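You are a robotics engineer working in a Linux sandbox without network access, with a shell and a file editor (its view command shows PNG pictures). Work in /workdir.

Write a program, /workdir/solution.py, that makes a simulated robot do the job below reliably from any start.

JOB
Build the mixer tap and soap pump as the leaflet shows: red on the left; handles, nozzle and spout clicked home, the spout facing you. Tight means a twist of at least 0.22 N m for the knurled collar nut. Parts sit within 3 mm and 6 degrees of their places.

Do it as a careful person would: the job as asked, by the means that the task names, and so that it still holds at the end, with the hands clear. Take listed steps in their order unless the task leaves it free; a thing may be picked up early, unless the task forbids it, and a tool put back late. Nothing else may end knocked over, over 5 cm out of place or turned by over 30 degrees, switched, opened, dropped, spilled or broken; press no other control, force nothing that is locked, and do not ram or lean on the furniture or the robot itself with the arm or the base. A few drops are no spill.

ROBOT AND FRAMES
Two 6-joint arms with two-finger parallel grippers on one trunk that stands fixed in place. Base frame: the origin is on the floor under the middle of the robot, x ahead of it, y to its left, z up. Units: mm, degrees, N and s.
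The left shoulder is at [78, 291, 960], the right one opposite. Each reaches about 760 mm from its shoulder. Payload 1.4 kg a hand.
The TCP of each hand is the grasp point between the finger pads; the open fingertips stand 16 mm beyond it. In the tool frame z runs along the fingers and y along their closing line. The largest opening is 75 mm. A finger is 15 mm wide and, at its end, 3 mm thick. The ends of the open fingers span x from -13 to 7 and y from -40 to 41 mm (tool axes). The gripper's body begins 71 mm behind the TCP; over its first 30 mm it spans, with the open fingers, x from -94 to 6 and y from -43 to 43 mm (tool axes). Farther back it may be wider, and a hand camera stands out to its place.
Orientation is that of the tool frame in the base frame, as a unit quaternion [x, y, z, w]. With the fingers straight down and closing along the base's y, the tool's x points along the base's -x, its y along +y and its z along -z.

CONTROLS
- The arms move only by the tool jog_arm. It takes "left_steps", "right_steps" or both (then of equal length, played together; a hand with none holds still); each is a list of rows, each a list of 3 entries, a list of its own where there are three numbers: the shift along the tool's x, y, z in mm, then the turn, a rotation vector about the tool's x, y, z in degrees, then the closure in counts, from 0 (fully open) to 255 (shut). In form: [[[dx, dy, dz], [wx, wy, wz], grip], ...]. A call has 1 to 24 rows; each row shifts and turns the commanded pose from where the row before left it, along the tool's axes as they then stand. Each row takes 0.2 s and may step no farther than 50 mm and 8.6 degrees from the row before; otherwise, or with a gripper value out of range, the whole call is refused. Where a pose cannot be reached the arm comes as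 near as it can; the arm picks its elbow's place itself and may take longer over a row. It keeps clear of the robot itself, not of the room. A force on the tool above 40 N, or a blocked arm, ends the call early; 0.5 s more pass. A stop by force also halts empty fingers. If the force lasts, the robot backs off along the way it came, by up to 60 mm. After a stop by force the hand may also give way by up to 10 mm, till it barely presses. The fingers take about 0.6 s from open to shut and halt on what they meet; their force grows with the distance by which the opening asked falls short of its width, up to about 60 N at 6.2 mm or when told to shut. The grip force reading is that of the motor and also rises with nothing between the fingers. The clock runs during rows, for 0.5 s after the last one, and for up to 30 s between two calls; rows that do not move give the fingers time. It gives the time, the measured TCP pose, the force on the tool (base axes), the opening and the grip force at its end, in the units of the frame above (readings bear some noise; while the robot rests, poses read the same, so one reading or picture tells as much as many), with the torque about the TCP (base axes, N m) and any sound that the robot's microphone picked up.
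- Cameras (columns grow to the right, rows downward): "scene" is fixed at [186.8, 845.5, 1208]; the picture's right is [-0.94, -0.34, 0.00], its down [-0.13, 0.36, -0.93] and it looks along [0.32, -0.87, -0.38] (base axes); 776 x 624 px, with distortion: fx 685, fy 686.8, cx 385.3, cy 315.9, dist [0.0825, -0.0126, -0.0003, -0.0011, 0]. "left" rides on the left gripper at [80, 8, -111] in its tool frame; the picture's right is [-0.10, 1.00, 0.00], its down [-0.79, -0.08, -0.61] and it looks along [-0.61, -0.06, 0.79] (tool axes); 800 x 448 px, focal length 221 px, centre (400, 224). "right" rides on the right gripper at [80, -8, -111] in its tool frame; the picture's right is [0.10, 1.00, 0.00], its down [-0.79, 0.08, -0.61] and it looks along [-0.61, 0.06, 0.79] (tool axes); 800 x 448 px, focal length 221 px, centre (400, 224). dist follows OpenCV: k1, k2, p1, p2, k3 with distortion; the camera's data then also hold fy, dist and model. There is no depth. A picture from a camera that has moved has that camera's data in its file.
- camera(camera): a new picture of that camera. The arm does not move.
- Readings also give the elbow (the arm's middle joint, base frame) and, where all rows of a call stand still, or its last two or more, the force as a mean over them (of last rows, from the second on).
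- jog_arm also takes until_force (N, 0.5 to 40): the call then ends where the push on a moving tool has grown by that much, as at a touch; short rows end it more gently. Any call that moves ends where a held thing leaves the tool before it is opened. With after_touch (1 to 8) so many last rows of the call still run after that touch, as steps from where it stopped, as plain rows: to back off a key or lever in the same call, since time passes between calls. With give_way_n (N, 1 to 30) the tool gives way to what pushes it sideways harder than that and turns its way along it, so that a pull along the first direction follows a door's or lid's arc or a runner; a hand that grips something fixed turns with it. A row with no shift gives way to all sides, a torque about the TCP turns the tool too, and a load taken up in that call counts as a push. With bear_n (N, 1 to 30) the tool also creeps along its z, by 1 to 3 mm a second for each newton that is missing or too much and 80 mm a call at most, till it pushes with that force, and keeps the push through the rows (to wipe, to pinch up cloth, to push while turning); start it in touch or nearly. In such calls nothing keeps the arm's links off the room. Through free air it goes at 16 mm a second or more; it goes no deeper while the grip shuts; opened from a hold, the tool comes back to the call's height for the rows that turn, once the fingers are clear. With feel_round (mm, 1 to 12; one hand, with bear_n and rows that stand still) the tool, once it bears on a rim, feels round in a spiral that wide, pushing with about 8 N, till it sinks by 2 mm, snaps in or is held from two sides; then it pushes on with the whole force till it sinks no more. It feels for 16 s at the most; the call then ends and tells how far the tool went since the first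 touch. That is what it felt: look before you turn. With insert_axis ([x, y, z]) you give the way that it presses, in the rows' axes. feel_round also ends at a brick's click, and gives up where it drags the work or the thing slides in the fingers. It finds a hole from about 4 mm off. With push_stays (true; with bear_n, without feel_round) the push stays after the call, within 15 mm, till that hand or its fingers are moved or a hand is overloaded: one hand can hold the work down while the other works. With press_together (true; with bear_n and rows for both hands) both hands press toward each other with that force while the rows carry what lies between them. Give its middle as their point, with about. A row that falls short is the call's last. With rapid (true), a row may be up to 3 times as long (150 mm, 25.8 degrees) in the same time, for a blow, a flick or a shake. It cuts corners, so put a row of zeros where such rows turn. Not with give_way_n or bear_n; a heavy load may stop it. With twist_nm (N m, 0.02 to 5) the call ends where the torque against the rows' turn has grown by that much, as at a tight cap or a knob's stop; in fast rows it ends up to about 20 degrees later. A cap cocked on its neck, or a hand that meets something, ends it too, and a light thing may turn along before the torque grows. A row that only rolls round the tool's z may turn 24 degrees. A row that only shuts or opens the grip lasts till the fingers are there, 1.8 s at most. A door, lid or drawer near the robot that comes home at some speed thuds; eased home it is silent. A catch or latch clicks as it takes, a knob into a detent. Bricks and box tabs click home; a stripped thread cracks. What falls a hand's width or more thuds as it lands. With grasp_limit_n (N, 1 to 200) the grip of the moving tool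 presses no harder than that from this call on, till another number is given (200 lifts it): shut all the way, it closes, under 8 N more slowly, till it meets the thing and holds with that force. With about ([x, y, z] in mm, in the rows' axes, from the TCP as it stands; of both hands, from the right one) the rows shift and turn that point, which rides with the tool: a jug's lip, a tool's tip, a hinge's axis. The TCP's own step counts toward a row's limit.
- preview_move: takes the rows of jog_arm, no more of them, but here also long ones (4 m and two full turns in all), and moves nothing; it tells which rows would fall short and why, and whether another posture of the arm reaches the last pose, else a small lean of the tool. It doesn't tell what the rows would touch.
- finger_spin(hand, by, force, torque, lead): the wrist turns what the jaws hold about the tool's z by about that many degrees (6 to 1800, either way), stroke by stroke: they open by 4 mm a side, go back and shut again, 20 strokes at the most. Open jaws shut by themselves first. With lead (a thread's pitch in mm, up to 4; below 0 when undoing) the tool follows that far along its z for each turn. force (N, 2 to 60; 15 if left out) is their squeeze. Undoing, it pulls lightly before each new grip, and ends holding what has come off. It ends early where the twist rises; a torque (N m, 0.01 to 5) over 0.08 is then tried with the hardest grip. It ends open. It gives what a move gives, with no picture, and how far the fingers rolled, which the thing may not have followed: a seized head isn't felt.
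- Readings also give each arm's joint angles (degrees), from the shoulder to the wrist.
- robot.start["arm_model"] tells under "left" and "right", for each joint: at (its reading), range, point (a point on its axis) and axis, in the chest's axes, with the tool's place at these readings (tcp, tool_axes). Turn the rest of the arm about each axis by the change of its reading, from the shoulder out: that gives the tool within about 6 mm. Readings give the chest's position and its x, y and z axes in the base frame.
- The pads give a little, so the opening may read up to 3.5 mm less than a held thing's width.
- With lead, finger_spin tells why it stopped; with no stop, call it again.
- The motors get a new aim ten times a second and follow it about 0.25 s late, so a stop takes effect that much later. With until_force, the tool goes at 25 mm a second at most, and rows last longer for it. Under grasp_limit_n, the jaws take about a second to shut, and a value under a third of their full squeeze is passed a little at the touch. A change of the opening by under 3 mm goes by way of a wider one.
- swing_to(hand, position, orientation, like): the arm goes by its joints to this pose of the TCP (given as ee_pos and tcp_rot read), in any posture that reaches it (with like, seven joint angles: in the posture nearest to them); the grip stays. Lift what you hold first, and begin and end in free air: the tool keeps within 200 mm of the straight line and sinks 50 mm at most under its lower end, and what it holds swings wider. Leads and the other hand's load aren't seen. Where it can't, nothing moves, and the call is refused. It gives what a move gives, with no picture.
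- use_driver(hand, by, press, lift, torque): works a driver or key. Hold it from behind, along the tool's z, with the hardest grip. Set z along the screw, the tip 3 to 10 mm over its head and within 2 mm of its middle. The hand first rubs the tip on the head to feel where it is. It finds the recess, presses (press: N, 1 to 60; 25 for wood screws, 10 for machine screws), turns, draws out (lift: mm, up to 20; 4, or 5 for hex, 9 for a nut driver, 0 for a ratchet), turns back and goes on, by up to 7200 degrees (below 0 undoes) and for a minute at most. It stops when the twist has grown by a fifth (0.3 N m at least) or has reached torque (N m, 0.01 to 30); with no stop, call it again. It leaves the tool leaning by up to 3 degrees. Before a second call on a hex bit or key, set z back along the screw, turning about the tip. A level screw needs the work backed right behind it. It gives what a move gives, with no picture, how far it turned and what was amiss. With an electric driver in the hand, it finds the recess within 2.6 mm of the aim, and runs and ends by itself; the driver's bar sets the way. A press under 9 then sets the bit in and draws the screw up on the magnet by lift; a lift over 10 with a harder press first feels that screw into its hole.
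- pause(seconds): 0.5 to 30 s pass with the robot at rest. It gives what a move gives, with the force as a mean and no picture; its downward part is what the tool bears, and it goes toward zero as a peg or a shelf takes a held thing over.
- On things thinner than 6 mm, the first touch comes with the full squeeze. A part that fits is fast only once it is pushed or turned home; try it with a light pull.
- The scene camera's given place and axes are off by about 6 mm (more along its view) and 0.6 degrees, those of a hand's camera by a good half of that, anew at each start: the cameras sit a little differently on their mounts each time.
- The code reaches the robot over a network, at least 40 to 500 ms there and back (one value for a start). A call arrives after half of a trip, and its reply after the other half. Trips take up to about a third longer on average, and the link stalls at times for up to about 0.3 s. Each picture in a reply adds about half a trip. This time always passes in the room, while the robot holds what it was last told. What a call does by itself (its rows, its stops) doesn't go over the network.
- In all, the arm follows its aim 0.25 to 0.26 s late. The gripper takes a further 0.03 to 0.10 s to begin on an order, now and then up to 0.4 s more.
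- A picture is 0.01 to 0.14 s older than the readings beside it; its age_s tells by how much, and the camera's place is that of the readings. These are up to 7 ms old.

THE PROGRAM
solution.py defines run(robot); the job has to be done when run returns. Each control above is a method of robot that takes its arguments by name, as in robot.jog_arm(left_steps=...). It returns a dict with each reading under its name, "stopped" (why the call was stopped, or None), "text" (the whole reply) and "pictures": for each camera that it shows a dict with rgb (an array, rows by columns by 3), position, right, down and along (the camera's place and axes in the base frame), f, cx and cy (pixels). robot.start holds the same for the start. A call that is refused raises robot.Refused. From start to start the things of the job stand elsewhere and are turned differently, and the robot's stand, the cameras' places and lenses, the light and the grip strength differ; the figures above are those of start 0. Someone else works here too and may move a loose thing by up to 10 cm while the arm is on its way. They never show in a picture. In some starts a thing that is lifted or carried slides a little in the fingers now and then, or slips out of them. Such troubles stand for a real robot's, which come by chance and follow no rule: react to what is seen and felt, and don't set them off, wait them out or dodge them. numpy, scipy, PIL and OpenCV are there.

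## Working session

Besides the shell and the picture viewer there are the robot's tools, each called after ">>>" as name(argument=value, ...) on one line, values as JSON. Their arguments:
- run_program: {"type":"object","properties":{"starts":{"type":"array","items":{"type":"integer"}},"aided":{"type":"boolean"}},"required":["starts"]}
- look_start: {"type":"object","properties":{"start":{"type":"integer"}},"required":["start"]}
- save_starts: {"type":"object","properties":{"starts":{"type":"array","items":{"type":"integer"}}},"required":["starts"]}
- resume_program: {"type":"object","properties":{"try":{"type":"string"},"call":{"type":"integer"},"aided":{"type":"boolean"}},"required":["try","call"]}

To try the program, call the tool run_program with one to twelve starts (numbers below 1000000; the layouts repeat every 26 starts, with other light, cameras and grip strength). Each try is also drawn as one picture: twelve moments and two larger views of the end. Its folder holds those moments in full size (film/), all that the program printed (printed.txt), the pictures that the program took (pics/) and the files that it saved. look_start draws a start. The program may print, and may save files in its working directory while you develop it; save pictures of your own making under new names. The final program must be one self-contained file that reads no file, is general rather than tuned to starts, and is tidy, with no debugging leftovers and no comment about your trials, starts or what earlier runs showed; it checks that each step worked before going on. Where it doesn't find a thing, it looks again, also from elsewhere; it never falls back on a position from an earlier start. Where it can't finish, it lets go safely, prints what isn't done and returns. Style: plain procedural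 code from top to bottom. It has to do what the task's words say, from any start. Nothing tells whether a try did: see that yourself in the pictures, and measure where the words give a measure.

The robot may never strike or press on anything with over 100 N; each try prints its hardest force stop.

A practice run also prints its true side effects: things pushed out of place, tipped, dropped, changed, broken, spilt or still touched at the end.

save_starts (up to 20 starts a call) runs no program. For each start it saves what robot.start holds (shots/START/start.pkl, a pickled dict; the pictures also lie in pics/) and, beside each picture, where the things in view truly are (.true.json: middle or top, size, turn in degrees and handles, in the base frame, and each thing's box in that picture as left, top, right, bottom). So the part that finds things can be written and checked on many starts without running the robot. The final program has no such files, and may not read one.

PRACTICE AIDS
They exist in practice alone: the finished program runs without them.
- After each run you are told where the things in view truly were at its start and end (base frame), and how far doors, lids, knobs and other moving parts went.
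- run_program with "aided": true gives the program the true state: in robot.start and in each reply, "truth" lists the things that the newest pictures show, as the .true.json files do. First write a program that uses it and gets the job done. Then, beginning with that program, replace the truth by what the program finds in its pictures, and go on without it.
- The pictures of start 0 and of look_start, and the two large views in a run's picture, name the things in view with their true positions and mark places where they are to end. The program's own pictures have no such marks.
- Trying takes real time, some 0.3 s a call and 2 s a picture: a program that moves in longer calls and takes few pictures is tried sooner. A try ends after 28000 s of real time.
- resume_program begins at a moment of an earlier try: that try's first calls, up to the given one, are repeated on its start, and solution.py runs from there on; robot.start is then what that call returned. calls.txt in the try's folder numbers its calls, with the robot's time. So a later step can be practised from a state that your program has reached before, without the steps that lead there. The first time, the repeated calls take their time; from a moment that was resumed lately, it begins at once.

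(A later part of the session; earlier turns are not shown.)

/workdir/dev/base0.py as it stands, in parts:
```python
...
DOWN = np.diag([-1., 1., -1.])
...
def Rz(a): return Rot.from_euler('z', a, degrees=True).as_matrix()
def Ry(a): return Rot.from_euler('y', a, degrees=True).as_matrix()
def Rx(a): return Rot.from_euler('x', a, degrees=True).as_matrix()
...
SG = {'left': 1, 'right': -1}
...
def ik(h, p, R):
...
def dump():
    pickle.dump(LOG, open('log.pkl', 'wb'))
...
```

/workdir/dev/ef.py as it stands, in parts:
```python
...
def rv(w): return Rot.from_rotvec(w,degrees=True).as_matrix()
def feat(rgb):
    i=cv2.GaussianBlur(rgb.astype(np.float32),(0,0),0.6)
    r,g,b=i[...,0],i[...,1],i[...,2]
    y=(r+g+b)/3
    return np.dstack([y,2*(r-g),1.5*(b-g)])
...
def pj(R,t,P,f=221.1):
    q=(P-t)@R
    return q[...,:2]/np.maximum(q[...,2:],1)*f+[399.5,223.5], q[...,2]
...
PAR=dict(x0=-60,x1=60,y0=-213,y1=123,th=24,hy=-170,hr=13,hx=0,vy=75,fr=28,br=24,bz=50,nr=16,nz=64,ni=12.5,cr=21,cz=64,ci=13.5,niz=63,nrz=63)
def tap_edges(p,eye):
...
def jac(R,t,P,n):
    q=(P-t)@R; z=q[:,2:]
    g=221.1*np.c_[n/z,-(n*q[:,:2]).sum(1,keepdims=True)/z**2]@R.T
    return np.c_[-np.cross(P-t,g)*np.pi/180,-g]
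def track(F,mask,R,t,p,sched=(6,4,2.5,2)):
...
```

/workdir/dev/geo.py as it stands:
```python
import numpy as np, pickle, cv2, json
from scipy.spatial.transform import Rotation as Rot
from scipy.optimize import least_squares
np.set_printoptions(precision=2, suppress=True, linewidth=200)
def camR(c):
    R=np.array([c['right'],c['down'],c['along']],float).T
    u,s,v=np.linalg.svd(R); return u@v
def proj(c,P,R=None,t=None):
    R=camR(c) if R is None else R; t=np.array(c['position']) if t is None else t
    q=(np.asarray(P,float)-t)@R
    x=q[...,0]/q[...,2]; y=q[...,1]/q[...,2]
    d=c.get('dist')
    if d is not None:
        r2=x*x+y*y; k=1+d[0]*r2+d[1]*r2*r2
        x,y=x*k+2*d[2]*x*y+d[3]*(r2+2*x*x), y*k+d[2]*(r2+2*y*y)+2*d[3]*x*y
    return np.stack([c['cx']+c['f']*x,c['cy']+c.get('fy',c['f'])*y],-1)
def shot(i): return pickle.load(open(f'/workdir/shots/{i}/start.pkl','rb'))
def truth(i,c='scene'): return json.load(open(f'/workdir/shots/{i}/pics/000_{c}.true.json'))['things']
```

View /workdir/pics/a.png

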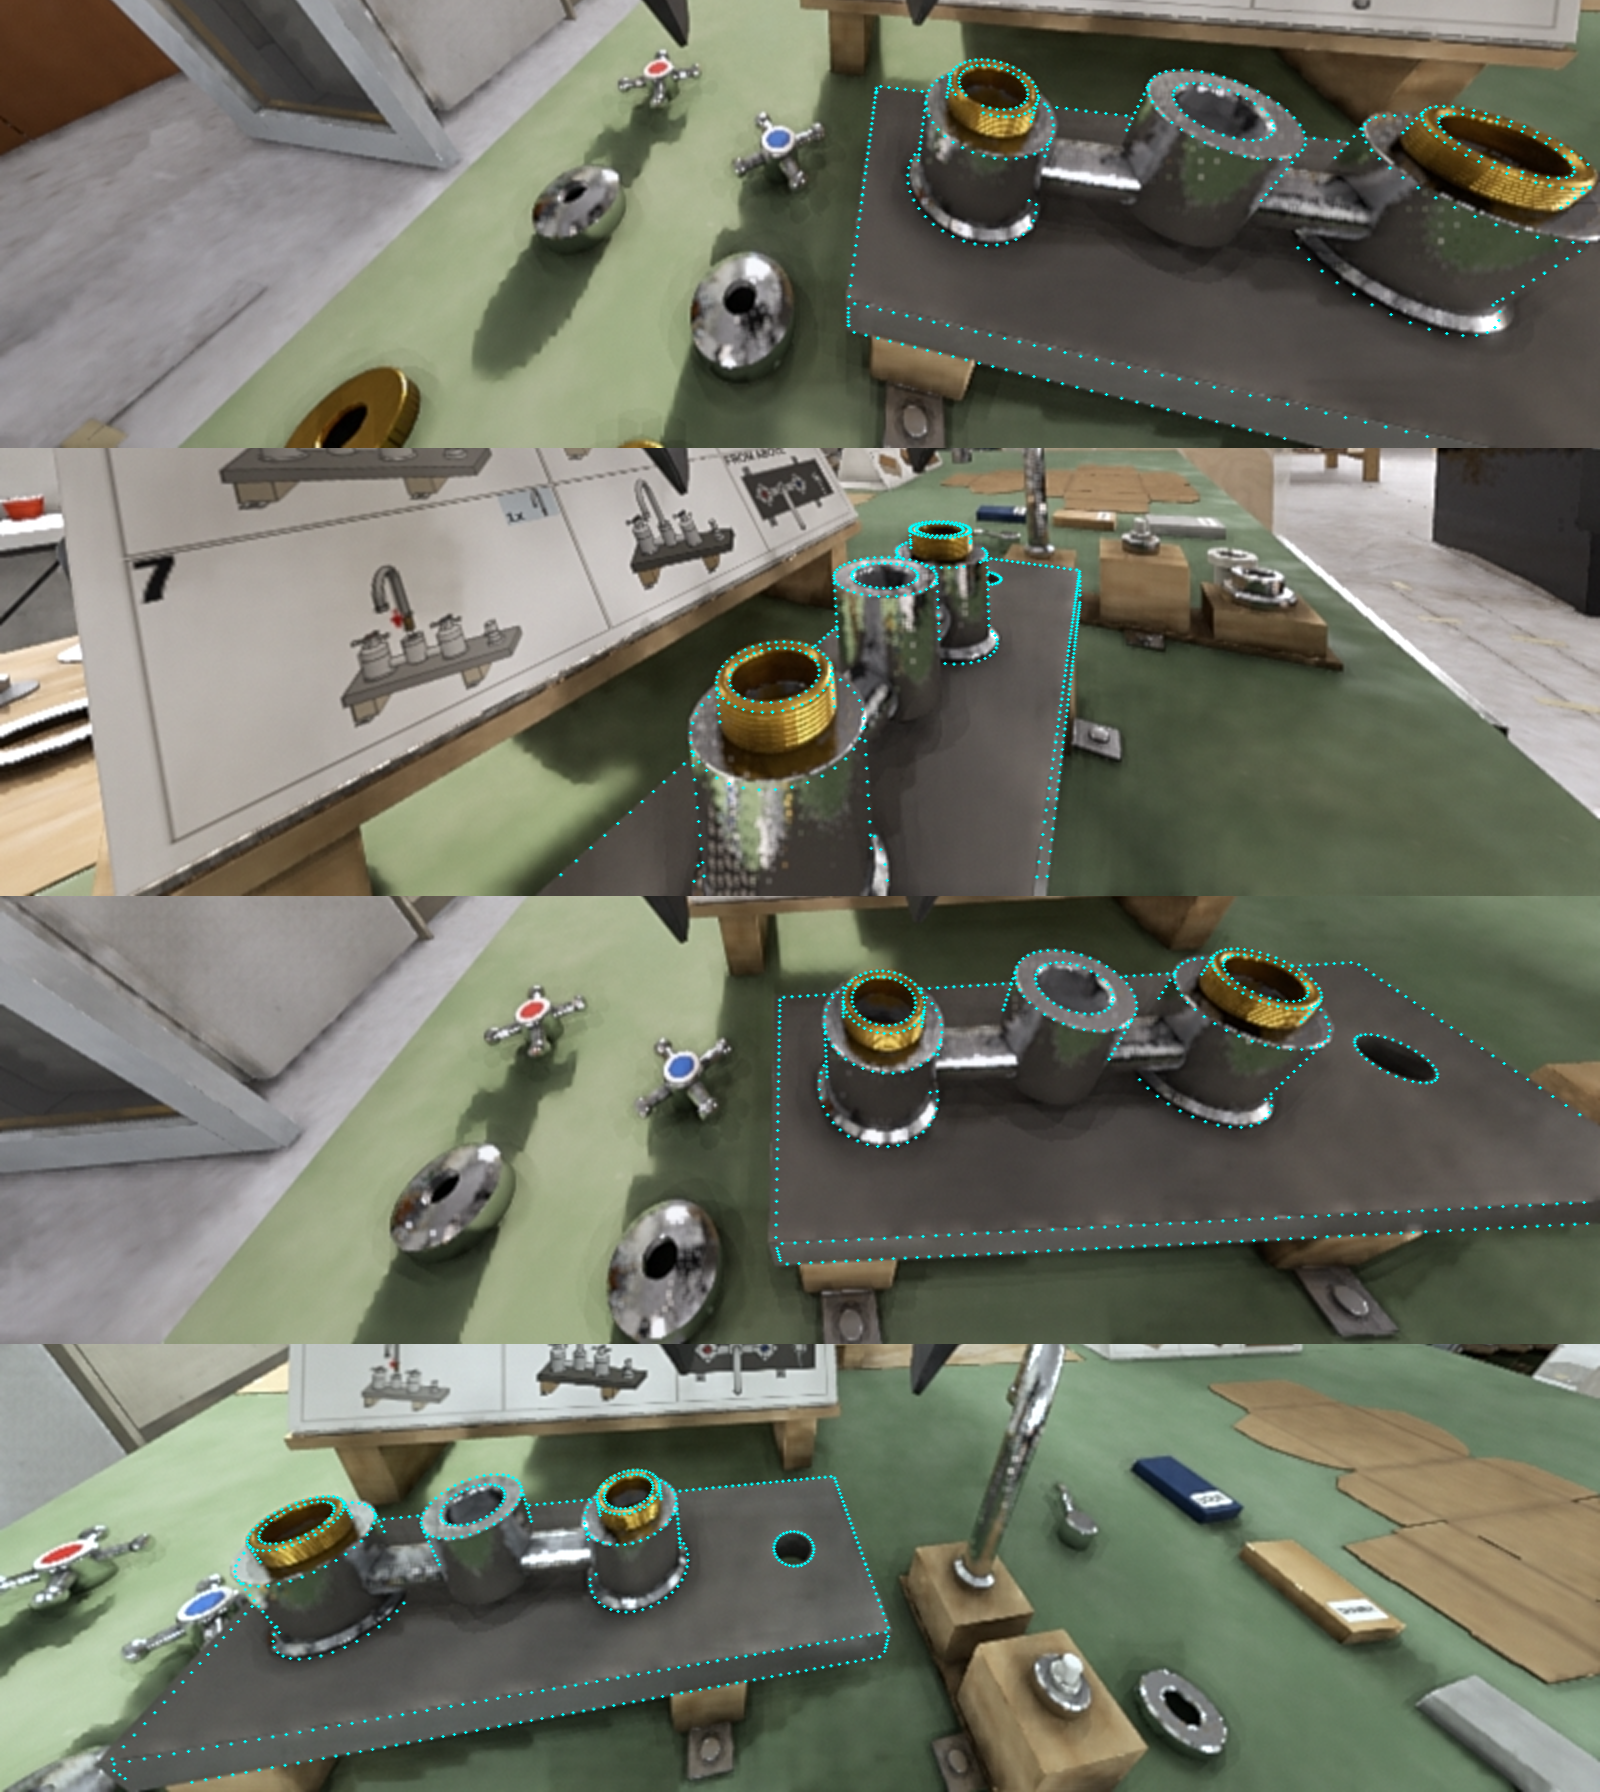

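```bash
cd /workdir/dev; cat > t4.py <<'EOF'
from ef import *
import ef
out=pickle.load(open('/tmp/fit1.pkl','rb'))
p=dict(PAR); keys=[k for k in p if k not in('vy','nz')]
for o in out: o['F']=None
for it in range(5):
    n=len(keys)+4; H=np.zeros((n,n)); g=np.zeros(n); rs=[]
    for o in out:
        R,t,d=track(feat(o['rgb']),o['mask'],o['R'],o['t'],p,(2.5,2)); o.update(R=R,t=t,d=d)
        P=tap_edges(p,t)[0][d['idx']]; uv=pj(R,t,P)[0]; r=((d['uv']-uv)*d['n']).sum(1); w=d['w']/(1+(r/.5)**2)
        A=jac(R,t,P,d['n']); B=[]
        for k in keys:
            q=dict(p); q[k]+=.05; B.append(((pj(R,t,tap_edges(q,t)[0][d['idx']])[0]-uv)*d['n']).sum(1)/.05)
        e=(uv-[399.5,223.5])/221.1
        B+=[d['n'][:,0],d['n'][:,1],(e*d['n']).sum(1),(e*d['n']).sum(1)*(e**2).sum(1)]
        B=np.array(B).T; Aw=A*w[:,None]; K=np.linalg.solve(Aw.T@A,Aw.T); Bp=B-A@(K@B); rp=r-A@(K@r)
        H+=(Bp*w[:,None]).T@Bp; g+=Bp.T@(w*rp); rs.append(np.sqrt((w*r*r).sum()/w.sum()))
    m=len(keys); x=np.linalg.solve(H[:m,:m]+np.eye(m)*5,g[:m]); xi=np.linalg.solve(H+np.eye(n)*5,g)
    for k,v in zip(keys,x): p[k]+=1.5*v
    print(np.mean(rs),{k:round(float(v),2) for k,v in p.items()},xi[-4:])
pickle.dump(out,open('/tmp/fit2.pkl','wb')); pickle.dump(p,open('par.pkl','wb'))
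EOF
time python3 t4.py
```

```text
0.39440246277488744 {'x0': -59.63, 'x1': 60.61, 'y0': -214.6, 'y1': 123.92, 'th': 24.68, 'hy': -169.93, 'hr': 12.04, 'hx': 0.52, 'vy': 75.0, 'fr': 27.98, 'br': 24.19, 'bz': 50.19, 'nr': 16.08, 'nz': 64.0, 'ni': 12.56, 'cr': 20.99, 'cz': 63.38, 'ci': 13.58, 'niz': 62.61, 'nrz': 62.68} [ 0.01 -0.12 -0.12 -0.06]
0.3433382010640243 {'x0': -59.49, 'x1': 60.76, 'y0': -215.16, 'y1': 124.77, 'th': 24.9, 'hy': -170.26, 'hr': 12.14, 'hx': 0.46, 'vy': 75.0, 'fr': 28.03, 'br': 24.41, 'bz': 50.26, 'nr': 16.14, 'nz': 64.0, 'ni': 12.6, 'cr': 21.03, 'cz': 62.86, 'ci': 13.62, 'niz': 62.14, 'nrz': 62.22} [-0.01 -0.07 -0.08 -0.02]
0.3071882733605423 {'x0': -59.49, 'x1': 60.67, 'y0': -215.21, 'y1': 124.99, 'th': 25.05, 'hy': -170.32, 'hr': 12.14, 'hx': 0.39, 'vy': 75.0, 'fr': 28.11, 'br': 24.52, 'bz': 50.3, 'nr': 16.19, 'nz': 64.0, 'ni': 12.51, 'cr': 21.07, 'cz': 62.67, 'ci': 13.61, 'niz': 61.84, 'nrz': 61.95} [ 0.02  0.   -0.01  0.  ]
0.3005652620878661 {'x0': -59.49, 'x1': 60.61, 'y0': -215.18, 'y1': 125.03, 'th': 25.1, 'hy': -170.3, 'hr': 12.13, 'hx': 0.35, 'vy': 75.0, 'fr': 28.14, 'br': 24.54, 'bz': 50.31, 'nr': 16.23, 'nz': 64.0, 'ni': 12.33, 'cr': 21.08, 'cz': 62.62, 'ci': 13.59, 'niz': 61.58, 'nrz': 61.81} [ 0.04  0.03 -0.02  0.01]
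0.29732546987722647 {'x0': -59.49, 'x1': 60.6, 'y0': -215.16, 'y1': 125.05, 'th': 25.1, 'hy': -170.29, 'hr': 12.13, 'hx': 0.35, 'vy': 75.0, 'fr': 28.17, 'br': 24.55, 'bz': 50.3, 'nr': 16.25, 'nz': 64.0, 'ni': 12.18, 'cr': 21.08, 'cz': 62.59, 'ci': 13.58, 'niz': 61.35, 'nrz': 61.72} [ 0.04  0.01 -0.04  0.01]
real	0m42.240s
user	0m37.490s
sys	0m4.904s
```

```bash
cd /workdir/dev; cat > t5.py <<'EOF'
from ef import *
out=pickle.load(open('/tmp/fit2.pkl','rb'))
p=dict(x0=-60,x1=60,y0=-215,y1=125,th=25,hy=-170,hr=12.1,hx=0,vy=75,fr=28.1,br=24.5,bz=50,nr=16.2,nz=62,ni=12.2,cr=21,cz=62.2,ci=13.55,niz=61,nrz=61.4)
for o in out:
    R,t,d=track(feat(o['rgb']),o['mask'],o['R'],o['t'],p,(2.5,2,2)); o.update(R=R,t=t,d=d)
pickle.dump([{k:v for k,v in o.items() if k not in('rgb','mask')} for o in out],open('/tmp/fit3.pkl','wb')); pickle.dump(p,open('par.pkl','wb'))
EOF
python3 t5.py
cat > t6.py <<'EOF'
from ef import *
from base0 import ik, SG, Rz,Ry,Rx,DOWN
out=pickle.load(open('/tmp/fit3.pkl','rb'))
def fk(h,q):
    s=SG[h]; q=np.asarray(q)
    A=Rz(-s*q[0]); P=np.array([60,300*s,960.])+A@[20,0,0]; pts=[np.array([60,300*s,960.]),P]; ax=[np.array([0,0,-s*1.]),A[:,1]]
    A=A@Ry(q[1]); P=P+A@[0,0,264]; pts.append(P); ax.append(A[:,1])
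    A=A@Ry(q[3]-90); P=P+A@[245,0,60]; pts.append(P); ax.append(A[:,1])
    A=A@Ry(q[4]-90); P=P+A@[0,0,-74]; pts.append(P); ax.append(s*A[:,0])
    A=A@Rx(s*(q[5]-90)); pts.append(P); ax.append(s*A[:,2])
    A=A@Rz(s*q[6]); P=P+A@[-44,0,-166.3]
    return P,A@DOWN,np.array(pts),np.array(ax)
O=np.array([540,15,796.])
MT={};MR={}
for h in SG:
    V=[o for o in out if o['h']==h]
    Rt=[Rot.from_quat(o['quat']).as_matrix() for o in V]
    MT[h]=np.mean([r.T@(o['t0']+O-o['p']) for r,o in zip(Rt,V)],0); MR[h]=Rot.from_matrix([r.T@o['R0'] for r,o in zip(Rt,V)]).mean().as_matrix()
    np.set_printoptions(precision=4);print(h,MT[h],MR[h].T);np.set_printoptions(precision=2)
if __name__=='__main__':
  for st in(0,3,9):
    for h in SG:
        V=[o for o in out if o['h']==h and o['st']==st]
        for o in V:
            Rt=o['R0']@MR[h].T; o['Rt']=Rt; o['pt']=o['t0']+O-Rt@MT[h]; o['qq']=ik(h,o['pt'],Rt)
        def res(x,mode):
            r=[]
            for o in V:
                dq=np.r_[x[0:2],0,x[2:6]]
                if mode>0:
                    P,R,pts,ax=fk(h,o['qq']); com=P+R@[-44,0,-150]
                    tq=(np.cross(com-pts,[0,0,-1])*ax).sum(1)/300
                    dq=dq+np.r_[0,x[12]*tq[1],0,x[13]*tq[2],x[14]*tq[3],x[15]*tq[4],0]
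                P,R,_,_=fk(h,o['qq']+dq)
                r.append(np.r_[Rot.from_matrix(o['R']@(R@rv(x[6:9])@MR[h]).T).as_rotvec(degrees=True)*4,o['t']+O-(P+R@(MT[h]+x[9:12]))])
            return np.array(r)
        for mode in(0,1):
            s=least_squares(lambda x:np.r_[res(x,mode).ravel(),x[:6]/20,x[6:9]/1,x[9:12]/10,x[12:]/10],np.zeros(16))
            r=res(s.x,mode); print(st,h,mode,s.x,'rms',r.std(0)/[4,4,4,1,1,1])
EOF
python3 t6.py
```

```text
left [  80.2647    8.0596 -110.3575] [[-0.0983  0.9952 -0.    ]
 [-0.7866 -0.0777 -0.6125]
 [-0.6096 -0.0602  0.7904]]
right [  80.1748   -7.9548 -110.5842] [[ 0.0969  0.9953  0.0007]
 [-0.7865  0.077  -0.6128]
 [-0.6099  0.0588  0.7903]]
0 left 0 [-0.48  1.57 -1.2   2.16 -0.18  0.02  0.55  0.04 -0.02 -6.21  0.54  3.11  0.    0.    0.    0.  ] rms [0.16 0.16 0.18 0.86 1.22 1.61]
0 left 1 [-0.45  1.82 -5.46  2.7  -0.15  0.03  0.56  0.04 -0.02 -6.57  0.63  3.26 -0.21  4.42 -3.84  1.81] rms [0.17 0.16 0.18 0.92 1.24 1.32]
0 right 0 [ 0.03 -1.67  1.81 -1.31 -0.21  2.94 -0.21 -0.37 -0.01  5.76  0.23  1.72  0.    0.    0.    0.  ] rms [0.12 0.13 0.13 0.89 0.9  1.28]
0 right 1 [-0.01 -3.46  5.39 -1.74 -0.35  2.9  -0.09 -0.56 -0.01  5.65  0.47  3.14  1.09 -3.69  5.15 13.68] rms [0.11 0.13 0.13 0.86 0.88 0.65]
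3 left 0 [ 0.1   0.62 -0.47  0.94  1.03  0.31 -0.23  0.61  0.    2.86  0.12 -0.31  0.    0.    0.    0.  ] rms [0.11 0.15 0.18 0.73 0.73 0.9 ]
3 left 1 [ 0.11  0.65 -2.18  1.24  1.04  0.32 -0.23  0.5  -0.    2.66  0.15  0.11 -0.02  1.7  -1.13  6.75] rms [0.11 0.14 0.16 0.78 0.74 0.83]
3 right 0 [ 1.08 -0.18  0.61 -0.98  2.11 -1.37  0.01  0.31  0.01  3.32 -0.73 -1.99  0.    0.    0.    0.  ] rms [0.11 0.1  0.14 0.6  0.67 0.5 ]
3 right 1 [ 1.07 -0.69  0.21 -0.98  2.08 -1.38  0.04  0.33  0.01  3.36 -0.65 -1.5   0.29  0.43  0.26  0.83] rms [0.11 0.1  0.13 0.59 0.67 0.47]
9 left 0 [-1.04  3.39 -3.8   5.37  0.15 -1.91  0.68  0.26  0.01 -3.66 -0.69 -3.9   0.    0.    0.    0.  ] rms [0.4  0.63 0.17 1.5  2.42 2.78]
9 left 1 [-1.03  2.93 -8.91  5.9   0.17 -1.91  0.69  0.33  0.01 -4.   -0.64 -3.38  0.2   5.36 -4.06  0.49] rms [0.4  0.63 0.17 1.59 2.41 2.56]
9 right 0 [ 1.07 -5.21  6.8  -6.93  0.26  1.96  0.8   0.58 -0.12  8.27  5.22 -2.46  0.    0.    0.    0.  ] rms [0.94 1.24 0.91 3.44 2.68 4.95]
9 right 1 [ 1.09 -4.16  7.27 -6.34  0.16  2.01  0.89 -0.55 -0.11  7.99  4.87  0.58 -0.43 -1.48  7.28 58.49] rms [0.91 1.24 0.86 3.3  2.57 4.96]
```

```bash
cd /workdir/dev; cat > t7.py <<'EOF'
from t6 import *
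for st,h in((9,'left'),(9,'right'),(0,'left')):
    V=[o for o in out if o['h']==h and o['st']==st]
    print(st,h)
    for o in V:
        Rt=o['R0']@MR[h].T; pt=o['t0']+O-Rt@MT[h]; qq=ik(h,pt,Rt)
        Rr=o['R']@MR[h].T; pr=o['t']+O-Rr@MT[h]
        print(qq[[0,1,3,4,5,6]].round(0),Rot.from_matrix(Rt.T@Rr).as_rotvec(degrees=True),Rt.T@(pr-pt),pr-pt,'%.2f'%o['d']['score'],np.linalg.norm(pt-o['p']).round(1))
EOF
python3 t7.py
```

```text
left [  80.2647    8.0596 -110.3575] [[-0.0983  0.9952 -0.    ]
 [-0.7866 -0.0777 -0.6125]
 [-0.6096 -0.0602  0.7904]]
right [  80.1748   -7.9548 -110.5842] [[ 0.0969  0.9953  0.0007]
 [-0.7865  0.077  -0.6128]
 [-0.6099  0.0588  0.7903]]
9 left
[ 19.  37.  70.  54. 104.  35.] [-2.28  4.32  2.15] [2.77 6.33 3.36] [-3.18  5.62 -4.17] 0.74 0.8
[21. 49. 45. 75. 91.  4.] [-0.15  5.18  0.92] [ 5.7   8.05 -0.74] [-3.16  9.37 -0.34] 0.72 0.6
[ 38.  43.  65.  34. 122.  34.] [-2.23  3.66  3.98] [ 6.92 10.03 10.67] [  2.18  10.37 -12.25] 0.76 0.7
[ 21.  31.  88.  16.  66. -23.] [ 1.6   4.46 -1.1 ] [13.51  6.33  3.38] [  1.27   8.9  -12.38] 0.71 0.7
[ 39.  49.  45.  54. 103.  20.] [-1.66  4.84  2.45] [ 7.92 12.46  7.01] [  0.67  12.66 -10.31] 0.72 0.4
[ 16.  23.  92.  24.  75. -17.] [ 1.2   4.83 -0.42] [11.29  5.23  4.62] [ -0.75   7.27 -11.08] 0.70 0.6
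[ 23.  28.  80.  33.  69. -25.] [ 1.9   4.44 -0.74] [12.42  5.    2.67] [  0.11   8.88 -10.37] 0.72 1.3
[21. 53. 42. 69. 97. 23.] [-1.73  4.9   1.69] [5.8  7.84 2.3 ] [-5.26  7.56 -3.96] 0.74 1.7
[ 26.  19.  86.  51. 105.  30.] [-1.03  2.23  1.54] [-11.8    3.14  -2.87] [8.48 4.25 8.2 ] 0.72 1.6
[ 44.  35.  73.  31. 104.  16.] [-1.26  4.74  2.67] [10.58 13.31  8.02] [  3.12  13.13 -13.08] 0.73 0.3
[ 42.  26.  89.  20. 112.  20.] [-1.58  4.44  3.24] [10.17 11.88  9.61] [  3.    11.61 -13.9 ] 0.72 0.3
[31. 23. 82. 41. 86. -6.] [0.53 5.12 0.58] [10.2  10.76  2.91] [ 1.17 12.72 -8.06] 0.72 0.4
[ 34.   9. 105.  26. 112.  24.] [-1.87  4.34  2.89] [ 7.5  11.32  8.91] [  1.51  11.32 -11.56] 0.73 0.4
[ 29.  39.  64.  36.  72. -20.] [ 1.5   4.63 -0.43] [14.07  6.15  2.96] [  0.51  10.2  -11.84] 0.73 0.7
[ 23.  24.  91.  43.  86. -10.] [0.94 4.99 0.57] [8.16 6.5  0.58] [-2.49  9.47 -3.64] 0.72 0.5
[36. 39. 65. 38. 83. -9.] [0.6  5.23 0.58] [13.2   9.34  3.47] [  1.31  12.32 -10.96] 0.73 0.6
[31. 32. 74. 33. 98.  9.] [-0.61  5.23  1.87] [10.04  9.66  7.73] [  0.96   9.9  -12.45] 0.72 0.1
[ 30.  44.  57.  63. 103.  39.] [-2.87  3.91  2.27] [1.47 9.76 3.34] [-2.06  9.54 -3.63] 0.74 0.5
[ 43.  38.  73.  34. 105.  20.] [-1.64  4.88  2.51] [ 8.47 13.44  7.62] [  2.27  13.43 -11.17] 0.71 0.8
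[36. 32. 77. 44. 97. 13.] [-1.17  4.88  1.68] [ 7.26 12.09  3.95] [ 0.15 12.94 -6.87] 0.74 1.0
[ 19.  34.  67.  51.  85. -10.] [1.07 5.27 0.32] [7.69 6.56 3.2 ] [-1.24  8.36 -6.4 ] 0.68 0.5
[ 32.  21.  87.  34. 107.  20.] [-1.44  4.8   2.54] [7.54 9.98 8.23] [  0.89   9.97 -11.14] 0.73 0.5
[26. 46. 43. 61. 99. 15.] [-1.74  7.39  1.98] [18.95 12.22 12.94] [ -7.68  13.63 -20.76] 0.73 0.6
[ 29.  28.  87.  40.  75. -29.] [ 2.24  4.38 -0.48] [12.98  7.13 -0.08] [ 0.86 13.32 -6.41] 0.72 0.8
[ 30.  43.  64.  32.  73. -19.] [ 1.36  4.58 -0.36] [15.25  9.17  3.27] [  2.43  12.51 -12.85] 0.74 0.9
[19. 23. 86. 41. 99. 15.] [-1.03  4.89  1.56] [5.6 7.7 4.8] [-2.08  7.79 -6.98] 0.74 0.4
[ 27.  20.  92.  22.  68. -20.] [ 1.58  4.62 -1.05] [14.03  8.31  2.79] [  3.    10.45 -12.46] 0.73 1.0
[ 21.  20.  97.  33. 107.  27.] [-1.82  4.58  2.44] [4.98 6.76 5.44] [-2.33  6.44 -7.29] 0.73 0.7
[32. 29. 81. 26. 97.  8.] [-0.56  5.22  1.73] [10.5  10.46  7.48] [  1.77  10.53 -12.71] 0.72 0.4
[ 22.  15.  99.  38. 103.  22.] [-1.48  4.64  1.93] [5.28 8.09 5.32] [-2.12  8.03 -7.26] 0.74 0.3
[39. 58. 37. 53. 99. 13.] [-1.65  7.27  2.38] [24.49 15.13 12.52] [ -6.65  19.29 -23.86] 0.72 1.1
[20. 30. 81. 53. 91.  1.] [0.11 5.15 0.84] [5.11 7.11 0.21] [-2.39  8.29 -1.53] 0.72 0.5
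[ 38.  20.  99.  22. 122.  34.] [-2.2   3.47  3.88] [ 6.42 10.49  9.7 ] [  1.65  10.81 -11.22] 0.75 0.4
[35. 40. 67. 53. 93.  8.] [-0.72  4.95  1.4 ] [ 7.06 10.59  1.64] [-0.66 12.16 -4.03] 0.73 0.6
[ 38.  33.  83.  30. 103.  18.] [-1.55  4.65  2.18] [ 7.97 14.07  7.01] [  1.62  14.2  -10.3 ] 0.72 0.5
[ 12.  23.  95.  28.  61. -36.] [ 2.24  3.58 -1.42] [9.98 1.85 1.86] [-1.66  6.06 -8.18] 0.74 1.3
9 right
[ 28.  46.  47.  51.  81. -12.] [ 1.04 -4.4   0.07] [ -2.49  16.59 -13.53] [-15.87   7.84  12.29] 0.74 1.7
[30. 32. 73. 48. 90.  0.] [ 0.13 -4.68  1.14] [ -0.    14.5  -12.49] [-12.14   9.76  11.12] 0.72 0.4
[30. 38. 62. 55. 99. 19.] [-1.42 -4.38  1.95] [  3.24  14.11 -13.37] [-10.91  12.52  10.61] 0.72 0.4
[ 25.  28.  70.  63. 106.  40.] [-3.09 -3.56  2.54] [  6.18  12.77 -15.11] [-7.51 15.79 11.12] 0.73 0.6
[33. 44. 61. 65. 97. 34.] [-2.49 -3.92  1.87] [ 7.89 14.38 -9.  ] [-9.4  14.6   6.99] 0.73 0.7
[31. 40. 54. 66. 97. 18.] [-1.44 -4.35  1.58] [  4.68  16.75 -11.29] [-11.63  14.73   8.82] 0.73 0.7
[ 25.  41.  71.  28.  71. -22.] [ 1.72 -3.83 -0.78] [ -4.81  14.87 -14.07] [-15.63   4.02  13.48] 0.74 0.1
[ 34.  30.  83.  39. 101.  20.] [-1.46 -4.39  1.86] [  3.45  15.24 -14.4 ] [-12.96  12.89  10.83] 0.72 0.5
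[ 30.  28.  85.  30. 107.  21.] [-1.6  -4.43  2.28] [  1.3   13.7  -18.73] [-14.09  12.88  13.26] 0.72 0.4
[20. 29. 82. 34. 93.  5.] [-0.37 -4.8   1.24] [ -0.79  11.63 -17.54] [-12.1    8.88  14.77] 0.73 0.5
[32. 34. 77. 37. 97. 11.] [-0.83 -4.66  1.4 ] [  1.69  15.87 -15.  ] [-14.12  11.8   11.87] 0.72 0.4
[ 27.  46.  51.  62.  73. -38.] [ 3.13 -3.06 -0.26] [-5.12 14.   -8.22] [-12.69   6.05   9.59] 0.71 0.2
[35. 48. 47. 65. 97. 17.] [-1.14 -4.4   1.73] [ 4.7  15.61 -9.84] [-12.01  12.73   7.49] 0.73 0.4
[26. 29. 78. 50. 94.  8.] [-0.55 -4.92  1.47] [  2.53  13.47 -12.45] [-11.13  10.63  10.3 ] 0.72 0.5
[ 24.  52.  41.  66.  84. -16.] [ 2.16 -6.55  0.34] [-11.68  12.8  -19.29] [-5.62 12.04 22.27] 0.73 1.2
[22. 47. 49. 68. 89. -3.] [ 0.32 -4.64  1.02] [ 2.55 14.28 -9.24] [-10.67  10.72   8.2 ] 0.72 0.7
[ 24.  24.  89.  35.  75. -23.] [ 2.14 -4.   -0.17] [ -3.83  12.88 -13.78] [-13.11   4.29  13.43] 0.72 0.1
[ 35.  58.  33.  68. 104.  31.] [-4.42 -7.35  3.26] [-13.31  20.18 -29.24] [-0.73 20.27 32.06] 0.69 1.6
[ 36.  21.  92.  32. 111.  28.] [-0.   -0.3   0.93] [37.03 -0.13 -5.18] [-31.88  -0.57 -19.53] 0.71 0.8
[ 36.  44.  59.  55.  82. -20.] [ 2.02 -3.84  0.74] [-3.19 14.56 -7.55] [-12.27   7.85   8.19] 0.70 0.4
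[ 31.  47.  49.  47.  78. -15.] [ 1.4  -4.18 -0.04] [ -2.87  16.34 -12.67] [-16.13   6.15  11.74] 0.73 0.3
[18. 36. 75. 39. 98. 14.] [-1.36 -4.72  1.72] [  1.     9.94 -16.82] [-9.82  9.65 13.9 ] 0.73 0.8
[34. 31. 87. 21. 86. -4.] [ 0.32 -4.37  0.38] [ -3.25  16.59 -15.29] [-16.42   7.89  13.7 ] 0.72 0.1
[ 27.  56.  42.  48.  75. -21.] [10.15 -4.28  0.08] [-6.3  -8.33 -3.04] [ 8.69 -2.37  6.12] 0.30 2.9
[23. 43. 48. 74. 92. 10.] [-0.88 -4.73  1.32] [ 4.39 14.89 -9.62] [-9.9  12.94  8.26] 0.71 0.6
[ 27.  21.  90.  32. 100.  13.] [-1.11 -4.69  1.77] [ -0.04  12.63 -18.14] [-13.39  10.24  14.29] 0.72 0.3
[34. 49. 41. 60. 94.  7.] [-0.85 -6.24  1.28] [ -8.11  18.03 -18.84] [-10.21  15.05  20.37] 0.72 0.4
[34. 42. 66. 40. 93.  6.] [-0.14 -4.43  1.26] [  1.34  14.79 -12.81] [-13.82   9.47  10.2 ] 0.71 2.0
[30. 29. 84. 30. 95.  6.] [-0.46 -4.75  1.12] [ -0.13  16.38 -16.62] [-15.59  11.22  13.24] 0.73 0.1
[ 32.  42.  53.  65. 102.  29.] [-2.16 -4.07  2.18] [  5.46  13.98 -12.43] [-10.15  13.78   9.33] 0.72 0.5
[ 29.  54.  37.  51.  81. -12.] [ 1.11 -4.46  0.12] [ -0.63  16.98 -15.03] [-18.31   5.91  12.03] 0.73 1.5
[31. 36. 66. 60. 90. -0.] [ 0.23 -3.31  1.23] [10.11 14.48 -3.58] [-16.6    7.02   0.24] 0.72 0.4
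[34. 28. 92. 13. 90. -0.] [ 0.16 -4.39  0.75] [ -3.68  15.57 -17.1 ] [-17.12   7.15  14.29] 0.72 0.3
[ 32.  39.  63.  55.  80. -22.] [ 2.16 -3.74  0.34] [-4.52 16.7  -8.98] [-13.72   9.6    9.97] 0.72 0.4
[ 26.  40.  68.  33. 109.  22.] [-1.86 -4.24  2.26] [  0.75  12.46 -20.2 ] [-13.71  13.1   14.29] 0.74 0.7
[32. 39. 67. 48. 95. 11.] [-0.68 -4.77  1.5 ] [  2.9   15.05 -12.48] [-12.72  11.35  10.01] 0.72 0.8
0 left
[ 19.  38.  69.  55. 103.  35.] [-0.73  2.42 -0.03] [-1.79  2.47  7.63] [ 3.55  3.76 -6.39] 0.69 0.5
[21. 49. 44. 75. 91.  4.] [ 0.38  2.69 -0.91] [-1.24  3.85  6.02] [ 3.4   2.96 -5.67] 0.68 0.6
[ 38.  42.  65.  34. 122.  34.] [-0.71  2.06  1.2 ] [ 1.89  4.27 12.82] [ 7.76  5.18 -9.96] 0.71 0.3
[ 20.  31.  88.  16.  66. -23.] [ 1.36  2.08 -1.56] [3.43 1.83 7.51] [ 3.54 -1.65 -7.5 ] 0.67 0.6
[ 39.  49.  46.  54. 104.  21.] [-0.57  2.5   0.47] [ 2.81  4.86 11.89] [  5.48   3.6  -11.39] 0.69 0.5
[ 16.  23.  93.  24.  75. -17.] [ 1.25  2.47 -1.32] [2.07 2.26 8.08] [ 4.6  -0.74 -7.28] 0.66 0.5
[ 23.  28.  80.  33.  68. -25.] [ 1.51  2.06 -1.4 ] [2.84 0.94 7.64] [ 2.54 -2.07 -7.52] 0.69 0.7
[21. 53. 42. 69. 97. 23.] [-0.33  2.57 -0.3 ] [-1.08  2.82  7.65] [ 3.23  3.   -6.94] 0.71 0.5
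[ 26.  19.  86.  50. 105.  30.] [-0.69  2.24 -0.03] [-0.08  4.12  8.62] [ 3.63  4.63 -7.53] 0.71 0.5
[ 44.  35.  73.  31. 104.  15.] [-0.16  2.52  0.68] [ 4.55  5.27 11.36] [  6.19   3.09 -11.39] 0.70 0.3
[ 42.  26.  89.  20. 112.  20.] [-0.52  2.23  0.89] [ 4.44  4.31 11.43] [  6.39   3.01 -10.91] 0.69 0.3
[31. 23. 82. 42. 86. -6.] [ 0.57  2.5  -0.65] [2.83 3.26 8.14] [ 3.71  1.24 -8.34] 0.70 0.5
[ 34.   9. 105.  26. 112.  24.] [-0.55  2.07  0.59] [ 2.37  4.83 10.39] [ 5.88  4.59 -9.02] 0.70 0.4
[ 29.  39.  64.  37.  72. -20.] [ 1.2   2.32 -1.29] [3.83 1.35 8.3 ] [ 2.79 -1.61 -8.66] 0.66 0.9
[ 23.  24.  92.  42.  86. -10.] [ 0.92  2.39 -0.68] [1.   1.17 7.13] [ 2.15 -0.08 -6.97] 0.67 0.5
[36. 38. 66. 37. 83. -8.] [ 0.67  2.55 -0.46] [5.13 2.55 8.91] [  2.96   0.55 -10.16] 0.71 0.5
[31. 32. 74. 33. 98.  9.] [0.23 2.7  0.19] [ 3.25  2.88 10.56] [  5.36   1.23 -10.01] 0.70 0.3
[ 30.  45.  57.  63. 103.  39.] [-1.05  2.06  0.  ] [-1.11  4.09  8.53] [ 3.14  4.74 -7.64] 0.71 0.5
[ 42.  38.  72.  34. 104.  19.] [-0.6   2.36  0.54] [ 4.12  5.56 11.65] [  5.42   4.02 -11.74] 0.69 0.2
[36. 31. 77. 44. 97. 13.] [-0.33  2.35 -0.16] [2.45 5.47 9.66] [ 4.25  4.25 -9.65] 0.71 0.5
[ 19.  34.  67.  51.  85. -10.] [ 1.04  2.56 -0.92] [0.15 2.57 7.58] [ 4.27  0.48 -6.75] 0.68 0.5
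[ 32.  21.  87.  34. 107.  20.] [-0.31  2.37  0.45] [2.51 3.22 9.83] [ 4.94  2.68 -9.04] 0.69 0.3
[26. 46. 44. 61. 98. 14.] [-0.24  2.67 -0.33] [-0.22  4.33  9.76] [ 5.76  3.4  -8.33] 0.71 0.9
[ 29.  28.  86.  40.  74. -29.] [ 1.52  2.06 -1.38] [3.7  2.28 6.04] [ 1.92  1.24 -7.08] 0.68 0.6
[ 30.  43.  65.  31.  73. -19.] [ 1.03  2.3  -1.28] [5.87 4.07 8.32] [  4.18   1.14 -10.07] 0.68 0.6
[19. 23. 87. 41. 98. 15.] [ 0.03  2.55 -0.23] [-0.08  2.56  8.36] [ 4.46  2.35 -7.15] 0.69 0.3
[ 27.  20.  93.  22.  68. -20.] [ 1.24  2.27 -1.52] [4.49 3.32 6.91] [ 4.03 -0.08 -7.92] 0.69 0.8
[ 21.  20.  98.  32. 107.  27.] [-0.39  2.41  0.18] [0.06 2.37 8.16] [ 4.04  3.11 -6.8 ] 0.68 0.4
[32. 28. 82. 26. 97.  8.] [0.21 2.64 0.14] [ 3.22  3.87 10.12] [ 5.89  1.8  -9.48] 0.70 0.2
[ 22.  15.  99.  38. 102.  21.] [-0.23  2.23 -0.06] [0.72 2.98 8.34] [ 3.56  3.09 -7.54] 0.67 0.6
[38. 58. 37. 53. 98. 13.] [-0.19  2.58  0.18] [ 3.64  5.16 11.12] [  4.78   3.59 -11.3 ] 0.70 0.4
[19. 30. 82. 53. 90.  1.] [ 0.47  2.12 -0.78] [0.24 3.27 7.54] [ 2.77  2.53 -7.32] 0.69 0.5
[ 38.  20. 100.  21. 121.  33.] [-0.65  1.78  1.12] [ 1.93  4.76 11.17] [ 6.46  5.48 -8.92] 0.68 0.5
[35. 40. 67. 53. 93.  8.] [ 0.01  2.56 -0.35] [1.79 4.16 8.33] [ 2.98  3.09 -8.44] 0.69 0.4
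[ 38.  33.  82.  31. 102.  18.] [-0.48  2.25  0.18] [ 3.21  7.16 11.22] [  5.76   5.76 -11.01] 0.70 0.1
[ 12.  24.  94.  28.  61. -37.] [ 1.65  1.47 -1.82] [ 0.62 -0.43  6.17] [ 1.67 -3.42 -4.91] 0.66 1.1
```

```bash
cd /workdir/dev; cat > t8.py <<'EOF'
from t6 import *
import sys
def prep(st,h):
    V=[o for o in out if o['h']==h and o['st']==st]
    prev=None
    for o in V:
        Rt=o['R0']@MR[h].T; o['Rt']=Rt; o['pt']=o['t0']+O-Rt@MT[h]; o['qq']=ik(h,o['pt'],Rt)
        o['dir']=np.zeros(7) if prev is None else np.tanh((o['qq']-prev)/2); prev=o['qq']
    return V
IDX=[0,1,3,4,5,6]
def fit(st,h,use,verbose=False):
    V=prep(st,h)
    Q=np.array([o['qq'] for o in V]); q0=Q.mean(0)
    def res(x):
        r=[]
        for o in V:
            d=x[:6].copy()
            if 'dir' in use: d+=x[12:18]*o['dir'][IDX]
            if 'lin' in use: d+=x[18:24]*(o['qq']-q0)[IDX]/30
            if 'quad' in use: d+=x[30:36]*((o['qq']-q0)[IDX]/30)**2
            dq=np.zeros(7); dq[IDX]=d
            P,R,_,_=fk(h,o['qq']+dq)
            if 'base' in use: B=rv(x[24:27]); P=B@(P-O)+O+x[27:30]; R=B@R
            r.append(np.r_[Rot.from_matrix(o['R']@(R@rv(x[6:9])@MR[h]).T).as_rotvec(degrees=True)*4,o['t']+O-(P+R@(MT[h]+x[9:12]))])
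        return np.array(r)
    s=least_squares(lambda x:np.r_[res(x).ravel(),x[:6]/20,x[6:9]/1,x[9:12]/10,x[12:]/10],np.zeros(36),loss='soft_l1')
    r=res(s.x); x=s.x
    print(st,h,use,'off',x[:6],'mnt',x[6:12],*[f'{k} {x[a:a+6]}' for k,a in(('dir',12),('lin',18),('base',24),('quad',30)) if k in use],'mad',1.48*np.median(abs(r),0)/[4,4,4,1,1,1])
    if verbose:
        for o,e in zip(V,r): print(o['qq'][IDX].round(0),o['dir'][IDX].round(0),e/[4,4,4,1,1,1])
if __name__=='__main__':
  for st in(0,3,9):
    for h in SG:
        for use in((),('dir',),('lin',),('base',),('dir','lin','base')): fit(st,h,use)
EOF
time python3 t8.py
```

```text
left [  80.2647    8.0596 -110.3575] [[-0.0983  0.9952 -0.    ]
 [-0.7866 -0.0777 -0.6125]
 [-0.6096 -0.0602  0.7904]]
right [  80.1748   -7.9548 -110.5842] [[ 0.0969  0.9953  0.0007]
 [-0.7865  0.077  -0.6128]
 [-0.6099  0.0588  0.7903]]
0 left () off [-0.44  1.57 -1.16  2.15 -0.18  0.05] mnt [ 0.53  0.01 -0.03 -6.51  0.82  3.12] mad [0.14 0.18 0.21 0.96 1.02 1.53]
0 left ('dir',) off [-0.44  1.66 -1.24  2.23 -0.18  0.07] mnt [ 0.55 -0.09 -0.03 -6.58  0.85  2.95] dir [-0.04 -0.02  0.02  0.01 -0.09 -0.01] mad [0.15 0.18 0.2  1.   1.18 1.54]
0 left ('lin',) off [-0.44  1.73 -1.39  2.17 -0.15  0.05] mnt [ 0.56  0.06 -0.03 -5.97  0.82  2.6 ] lin [-0.16  0.13  0.23  0.16 -0.03 -0.1 ] mad [0.16 0.19 0.22 0.89 0.95 1.61]
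0 left ('base',) off [-0.85  1.75  0.55  1.48 -1.12  0.85] mnt [ 0.11  0.17 -0.03 -3.04  0.91  5.05] base [ 0.15 -1.64 -0.86  8.44 -4.36 15.62] mad [0.08 0.13 0.2  0.55 0.73 0.73]
0 left ('dir', 'lin', 'base') off [-0.85  1.38  0.49  1.74 -1.14  0.86] mnt [ 0.08  0.29 -0.03 -2.58  0.9   4.97] dir [-0.04 -0.01  0.01  0.01 -0.01  0.  ] lin [ 0.21  0.2   0.05  0.02 -0.01 -0.17] base [ 0.18 -1.62 -0.86  9.58 -4.73 13.09] mad [0.08 0.15 0.14 0.43 0.68 0.48]
0 right () off [ 0.02 -1.8   1.99 -1.46 -0.23  2.93] mnt [-0.19 -0.28 -0.01  5.68  0.32  1.83] mad [0.11 0.12 0.11 1.08 0.9  1.39]
0 right ('dir',) off [ 0.01 -1.85  2.04 -1.4  -0.28  2.92] mnt [-0.13 -0.34 -0.01  5.61  0.33  2.14] dir [-0.02  0.02 -0.12 -0.09 -0.08 -0.03] mad [0.12 0.14 0.13 0.9  0.84 0.95]
0 right ('lin',) off [ 0.02 -1.97  2.17 -1.14 -0.38  2.92] mnt [-0.07 -0.66 -0.    4.77  0.27  3.21] lin [ 0.23  0.01 -0.41 -0.39 -0.5   0.07] mad [0.11 0.12 0.17 0.63 0.87 0.85]
0 right ('base',) off [-0.1   0.37  0.4  -1.63 -0.67  3.18] mnt [-0.03 -0.09  0.01  2.59 -0.14 -0.52] base [-0.06 -0.74  0.21 -5.24 -3.2   6.37] mad [0.07 0.15 0.12 0.54 0.91 0.45]
0 right ('dir', 'lin', 'base') off [-0.12  0.3   0.42 -1.58 -0.69  3.17] mnt [-0.01 -0.1   0.01  3.12 -0.07 -0.17] dir [-0.05 -0.02 -0.01 -0.02 -0.04 -0.01] lin [ 0.04  0.11  0.01 -0.02 -0.03 -0.06] base [-0.06 -0.75  0.21 -4.77 -2.94  6.58] mad [0.07 0.13 0.11 0.42 0.79 0.5 ]
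3 left () off [ 0.11  0.62 -0.44  0.93  1.03  0.31] mnt [-0.23  0.6  -0.    2.68  0.18 -0.37] mad [0.11 0.15 0.23 0.74 0.7  0.67]
3 left ('dir',) off [ 0.1   0.7  -0.57  1.06  1.04  0.32] mnt [-0.2   0.5  -0.    2.69  0.18 -0.29] dir [-0.02 -0.    0.03  0.01 -0.09 -0.02] mad [0.12 0.2  0.18 0.7  0.7  0.61]
3 left ('lin',) off [ 0.1   0.69 -0.63  1.01  1.05  0.31] mnt [-0.21  0.64 -0.    3.11  0.16 -0.25] lin [ 0.03  0.13  0.18  0.11 -0.05 -0.11] mad [0.14 0.19 0.18 0.63 0.75 0.67]
3 left ('base',) off [-0.1   0.94  0.64  0.27  0.57  0.7 ] mnt [-0.42  0.69 -0.    4.85  0.41  1.04] base [ 0.   -0.94 -0.41  4.42 -2.54 11.4 ] mad [0.06 0.17 0.21 0.56 0.56 0.45]
3 left ('dir', 'lin', 'base') off [-0.09  0.36  0.81  0.63  0.57  0.67] mnt [-0.43  0.66 -0.01  5.37  0.47  1.64] dir [-0.04 -0.02  0.01  0.   -0.04 -0.01] lin [ 0.34  0.15 -0.04 -0.07 -0.06 -0.11] base [ 0.02 -0.87 -0.38  6.16 -3.35  8.85] mad [0.04 0.17 0.09 0.54 0.44 0.48]
3 right () off [ 1.08 -0.19  0.61 -0.97  2.11 -1.37] mnt [ 0.01  0.31  0.01  3.32 -0.8  -1.9 ] mad [0.11 0.08 0.1  0.71 0.79 0.48]
3 right ('dir',) off [ 1.07 -0.14  0.5  -0.87  2.11 -1.38] mnt [ 0.    0.27  0.01  3.45 -0.69 -1.81] dir [-0.04  0.02  0.04  0.   -0.04 -0.01] mad [0.11 0.08 0.13 0.61 0.59 0.49]
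3 right ('lin',) off [ 1.05 -0.18  0.36 -0.66  2.1  -1.38] mnt [ 0.    0.25  0.    3.69 -0.5  -0.9 ] lin [-0.15  0.27  0.17  0.   -0.08  0.02] mad [0.1  0.1  0.12 0.59 0.62 0.37]
3 right ('base',) off [ 0.9   0.18  0.88 -1.24  1.85 -1.6 ] mnt [-0.15  0.26  0.01  3.77 -0.91 -0.74] base [-0.05 -0.41 -0.22  0.74  0.56  5.67] mad [0.06 0.09 0.12 0.55 0.82 0.42]
3 right ('dir', 'lin', 'base') off [ 0.86 -0.09  0.75 -0.72  1.81 -1.59] mnt [-0.11  0.15  0.01  4.13 -0.66 -0.22] dir [-0.05 -0.03  0.01  0.01 -0.04 -0.02] lin [ 0.13  0.25  0.04 -0.1  -0.09  0.  ] base [-0.04 -0.43 -0.19  1.92  1.31  3.84] mad [0.06 0.08 0.14 0.46 0.64 0.29]
9 left () off [-0.98  3.15 -3.43  5.22  0.11 -1.87] mnt [ 0.61  0.22 -0.   -4.46  0.02 -3.26] mad [0.16 0.17 0.2  1.01 2.73 2.35]
9 left ('dir',) off [-0.97  3.27 -3.44  5.28  0.13 -1.85] mnt [ 0.65  0.03 -0.   -4.96  0.08 -3.88] dir [-0.09 -0.02  0.04  0.08 -0.13  0.  ] mad [0.17 0.19 0.21 0.92 2.48 2.06]
9 left ('lin',) off [-0.94  3.55 -3.54  5.11  0.15 -1.83] mnt [ 0.66  0.02 -0.01 -4.86  0.21 -5.68] lin [-0.57 -0.18  0.17  0.37 -0.28 -0.11] mad [0.22 0.25 0.28 0.91 2.02 1.55]
9 left ('base',) off [-0.96  1.57 -0.61  4.79 -0.32 -0.99] mnt [ 0.12  0.33  0.02  1.31 -0.55 -1.45] base [-0.06 -0.98 -0.8  14.3  -5.71  8.46] mad [0.1  0.18 0.2  0.68 0.72 0.49]
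9 left ('dir', 'lin', 'base') off [-0.82  1.08 -0.4   5.19 -0.27 -0.98] mnt [ 0.12  0.32  0.02  1.82 -0.52 -1.37] dir [-0.02  0.01  0.06  0.09 -0.03  0.01] lin [ 0.13  0.14 -0.22 -0.24 -0.13 -0.16] base [-0.17 -1.07 -0.68 17.54 -6.15  6.73] mad [0.1  0.19 0.1  0.66 0.79 0.41]
9 right () off [ 0.89 -4.99  5.63 -5.59  0.55  1.85] mnt [ 0.16  0.31 -0.13  9.8   6.93  0.61] mad [0.3  0.2  0.22 1.36 1.76 4.09]
9 right ('dir',) off [ 0.87 -4.99  5.45 -5.26  0.4   1.84] mnt [ 0.31  0.15 -0.13  9.91  6.93  1.34] dir [ 0.    0.07 -0.08 -0.15 -0.1  -0.  ] mad [0.3  0.31 0.24 1.25 1.68 3.21]
9 right ('lin',) off [ 0.92 -4.95  5.38 -4.53  0.17  1.9 ] mnt [ 0.49 -0.58 -0.12  8.66  6.37  3.39] lin [ 0.36  0.3  -0.59 -0.72 -0.99  0.17] mad [0.29 0.34 0.27 1.19 1.48 1.74]
9 right ('base',) off [ 0.29  0.05  0.92 -5.32 -0.72  1.68] mnt [ 0.    0.41 -0.08  1.51  3.81 -6.91] base [ -0.66  -1.17  -0.29 -15.61  -6.26   5.05] mad [0.11 0.12 0.14 0.96 0.92 0.95]
9 right ('dir', 'lin', 'base') off [ 0.17  0.58  0.24 -5.15 -0.77  1.66] mnt [-0.01  0.32 -0.08  2.2   3.85 -5.93] dir [-0.07 -0.04  0.01 -0.06 -0.01  0.02] lin [-0.04  0.25  0.22  0.08 -0.18 -0.12] base [ -0.72  -1.14  -0.24 -17.69  -6.56   6.85] mad [0.11 0.18 0.12 0.92 0.7  0.65]
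real	1m34.310s
user	1m34.344s
sys	0m0.071s
```

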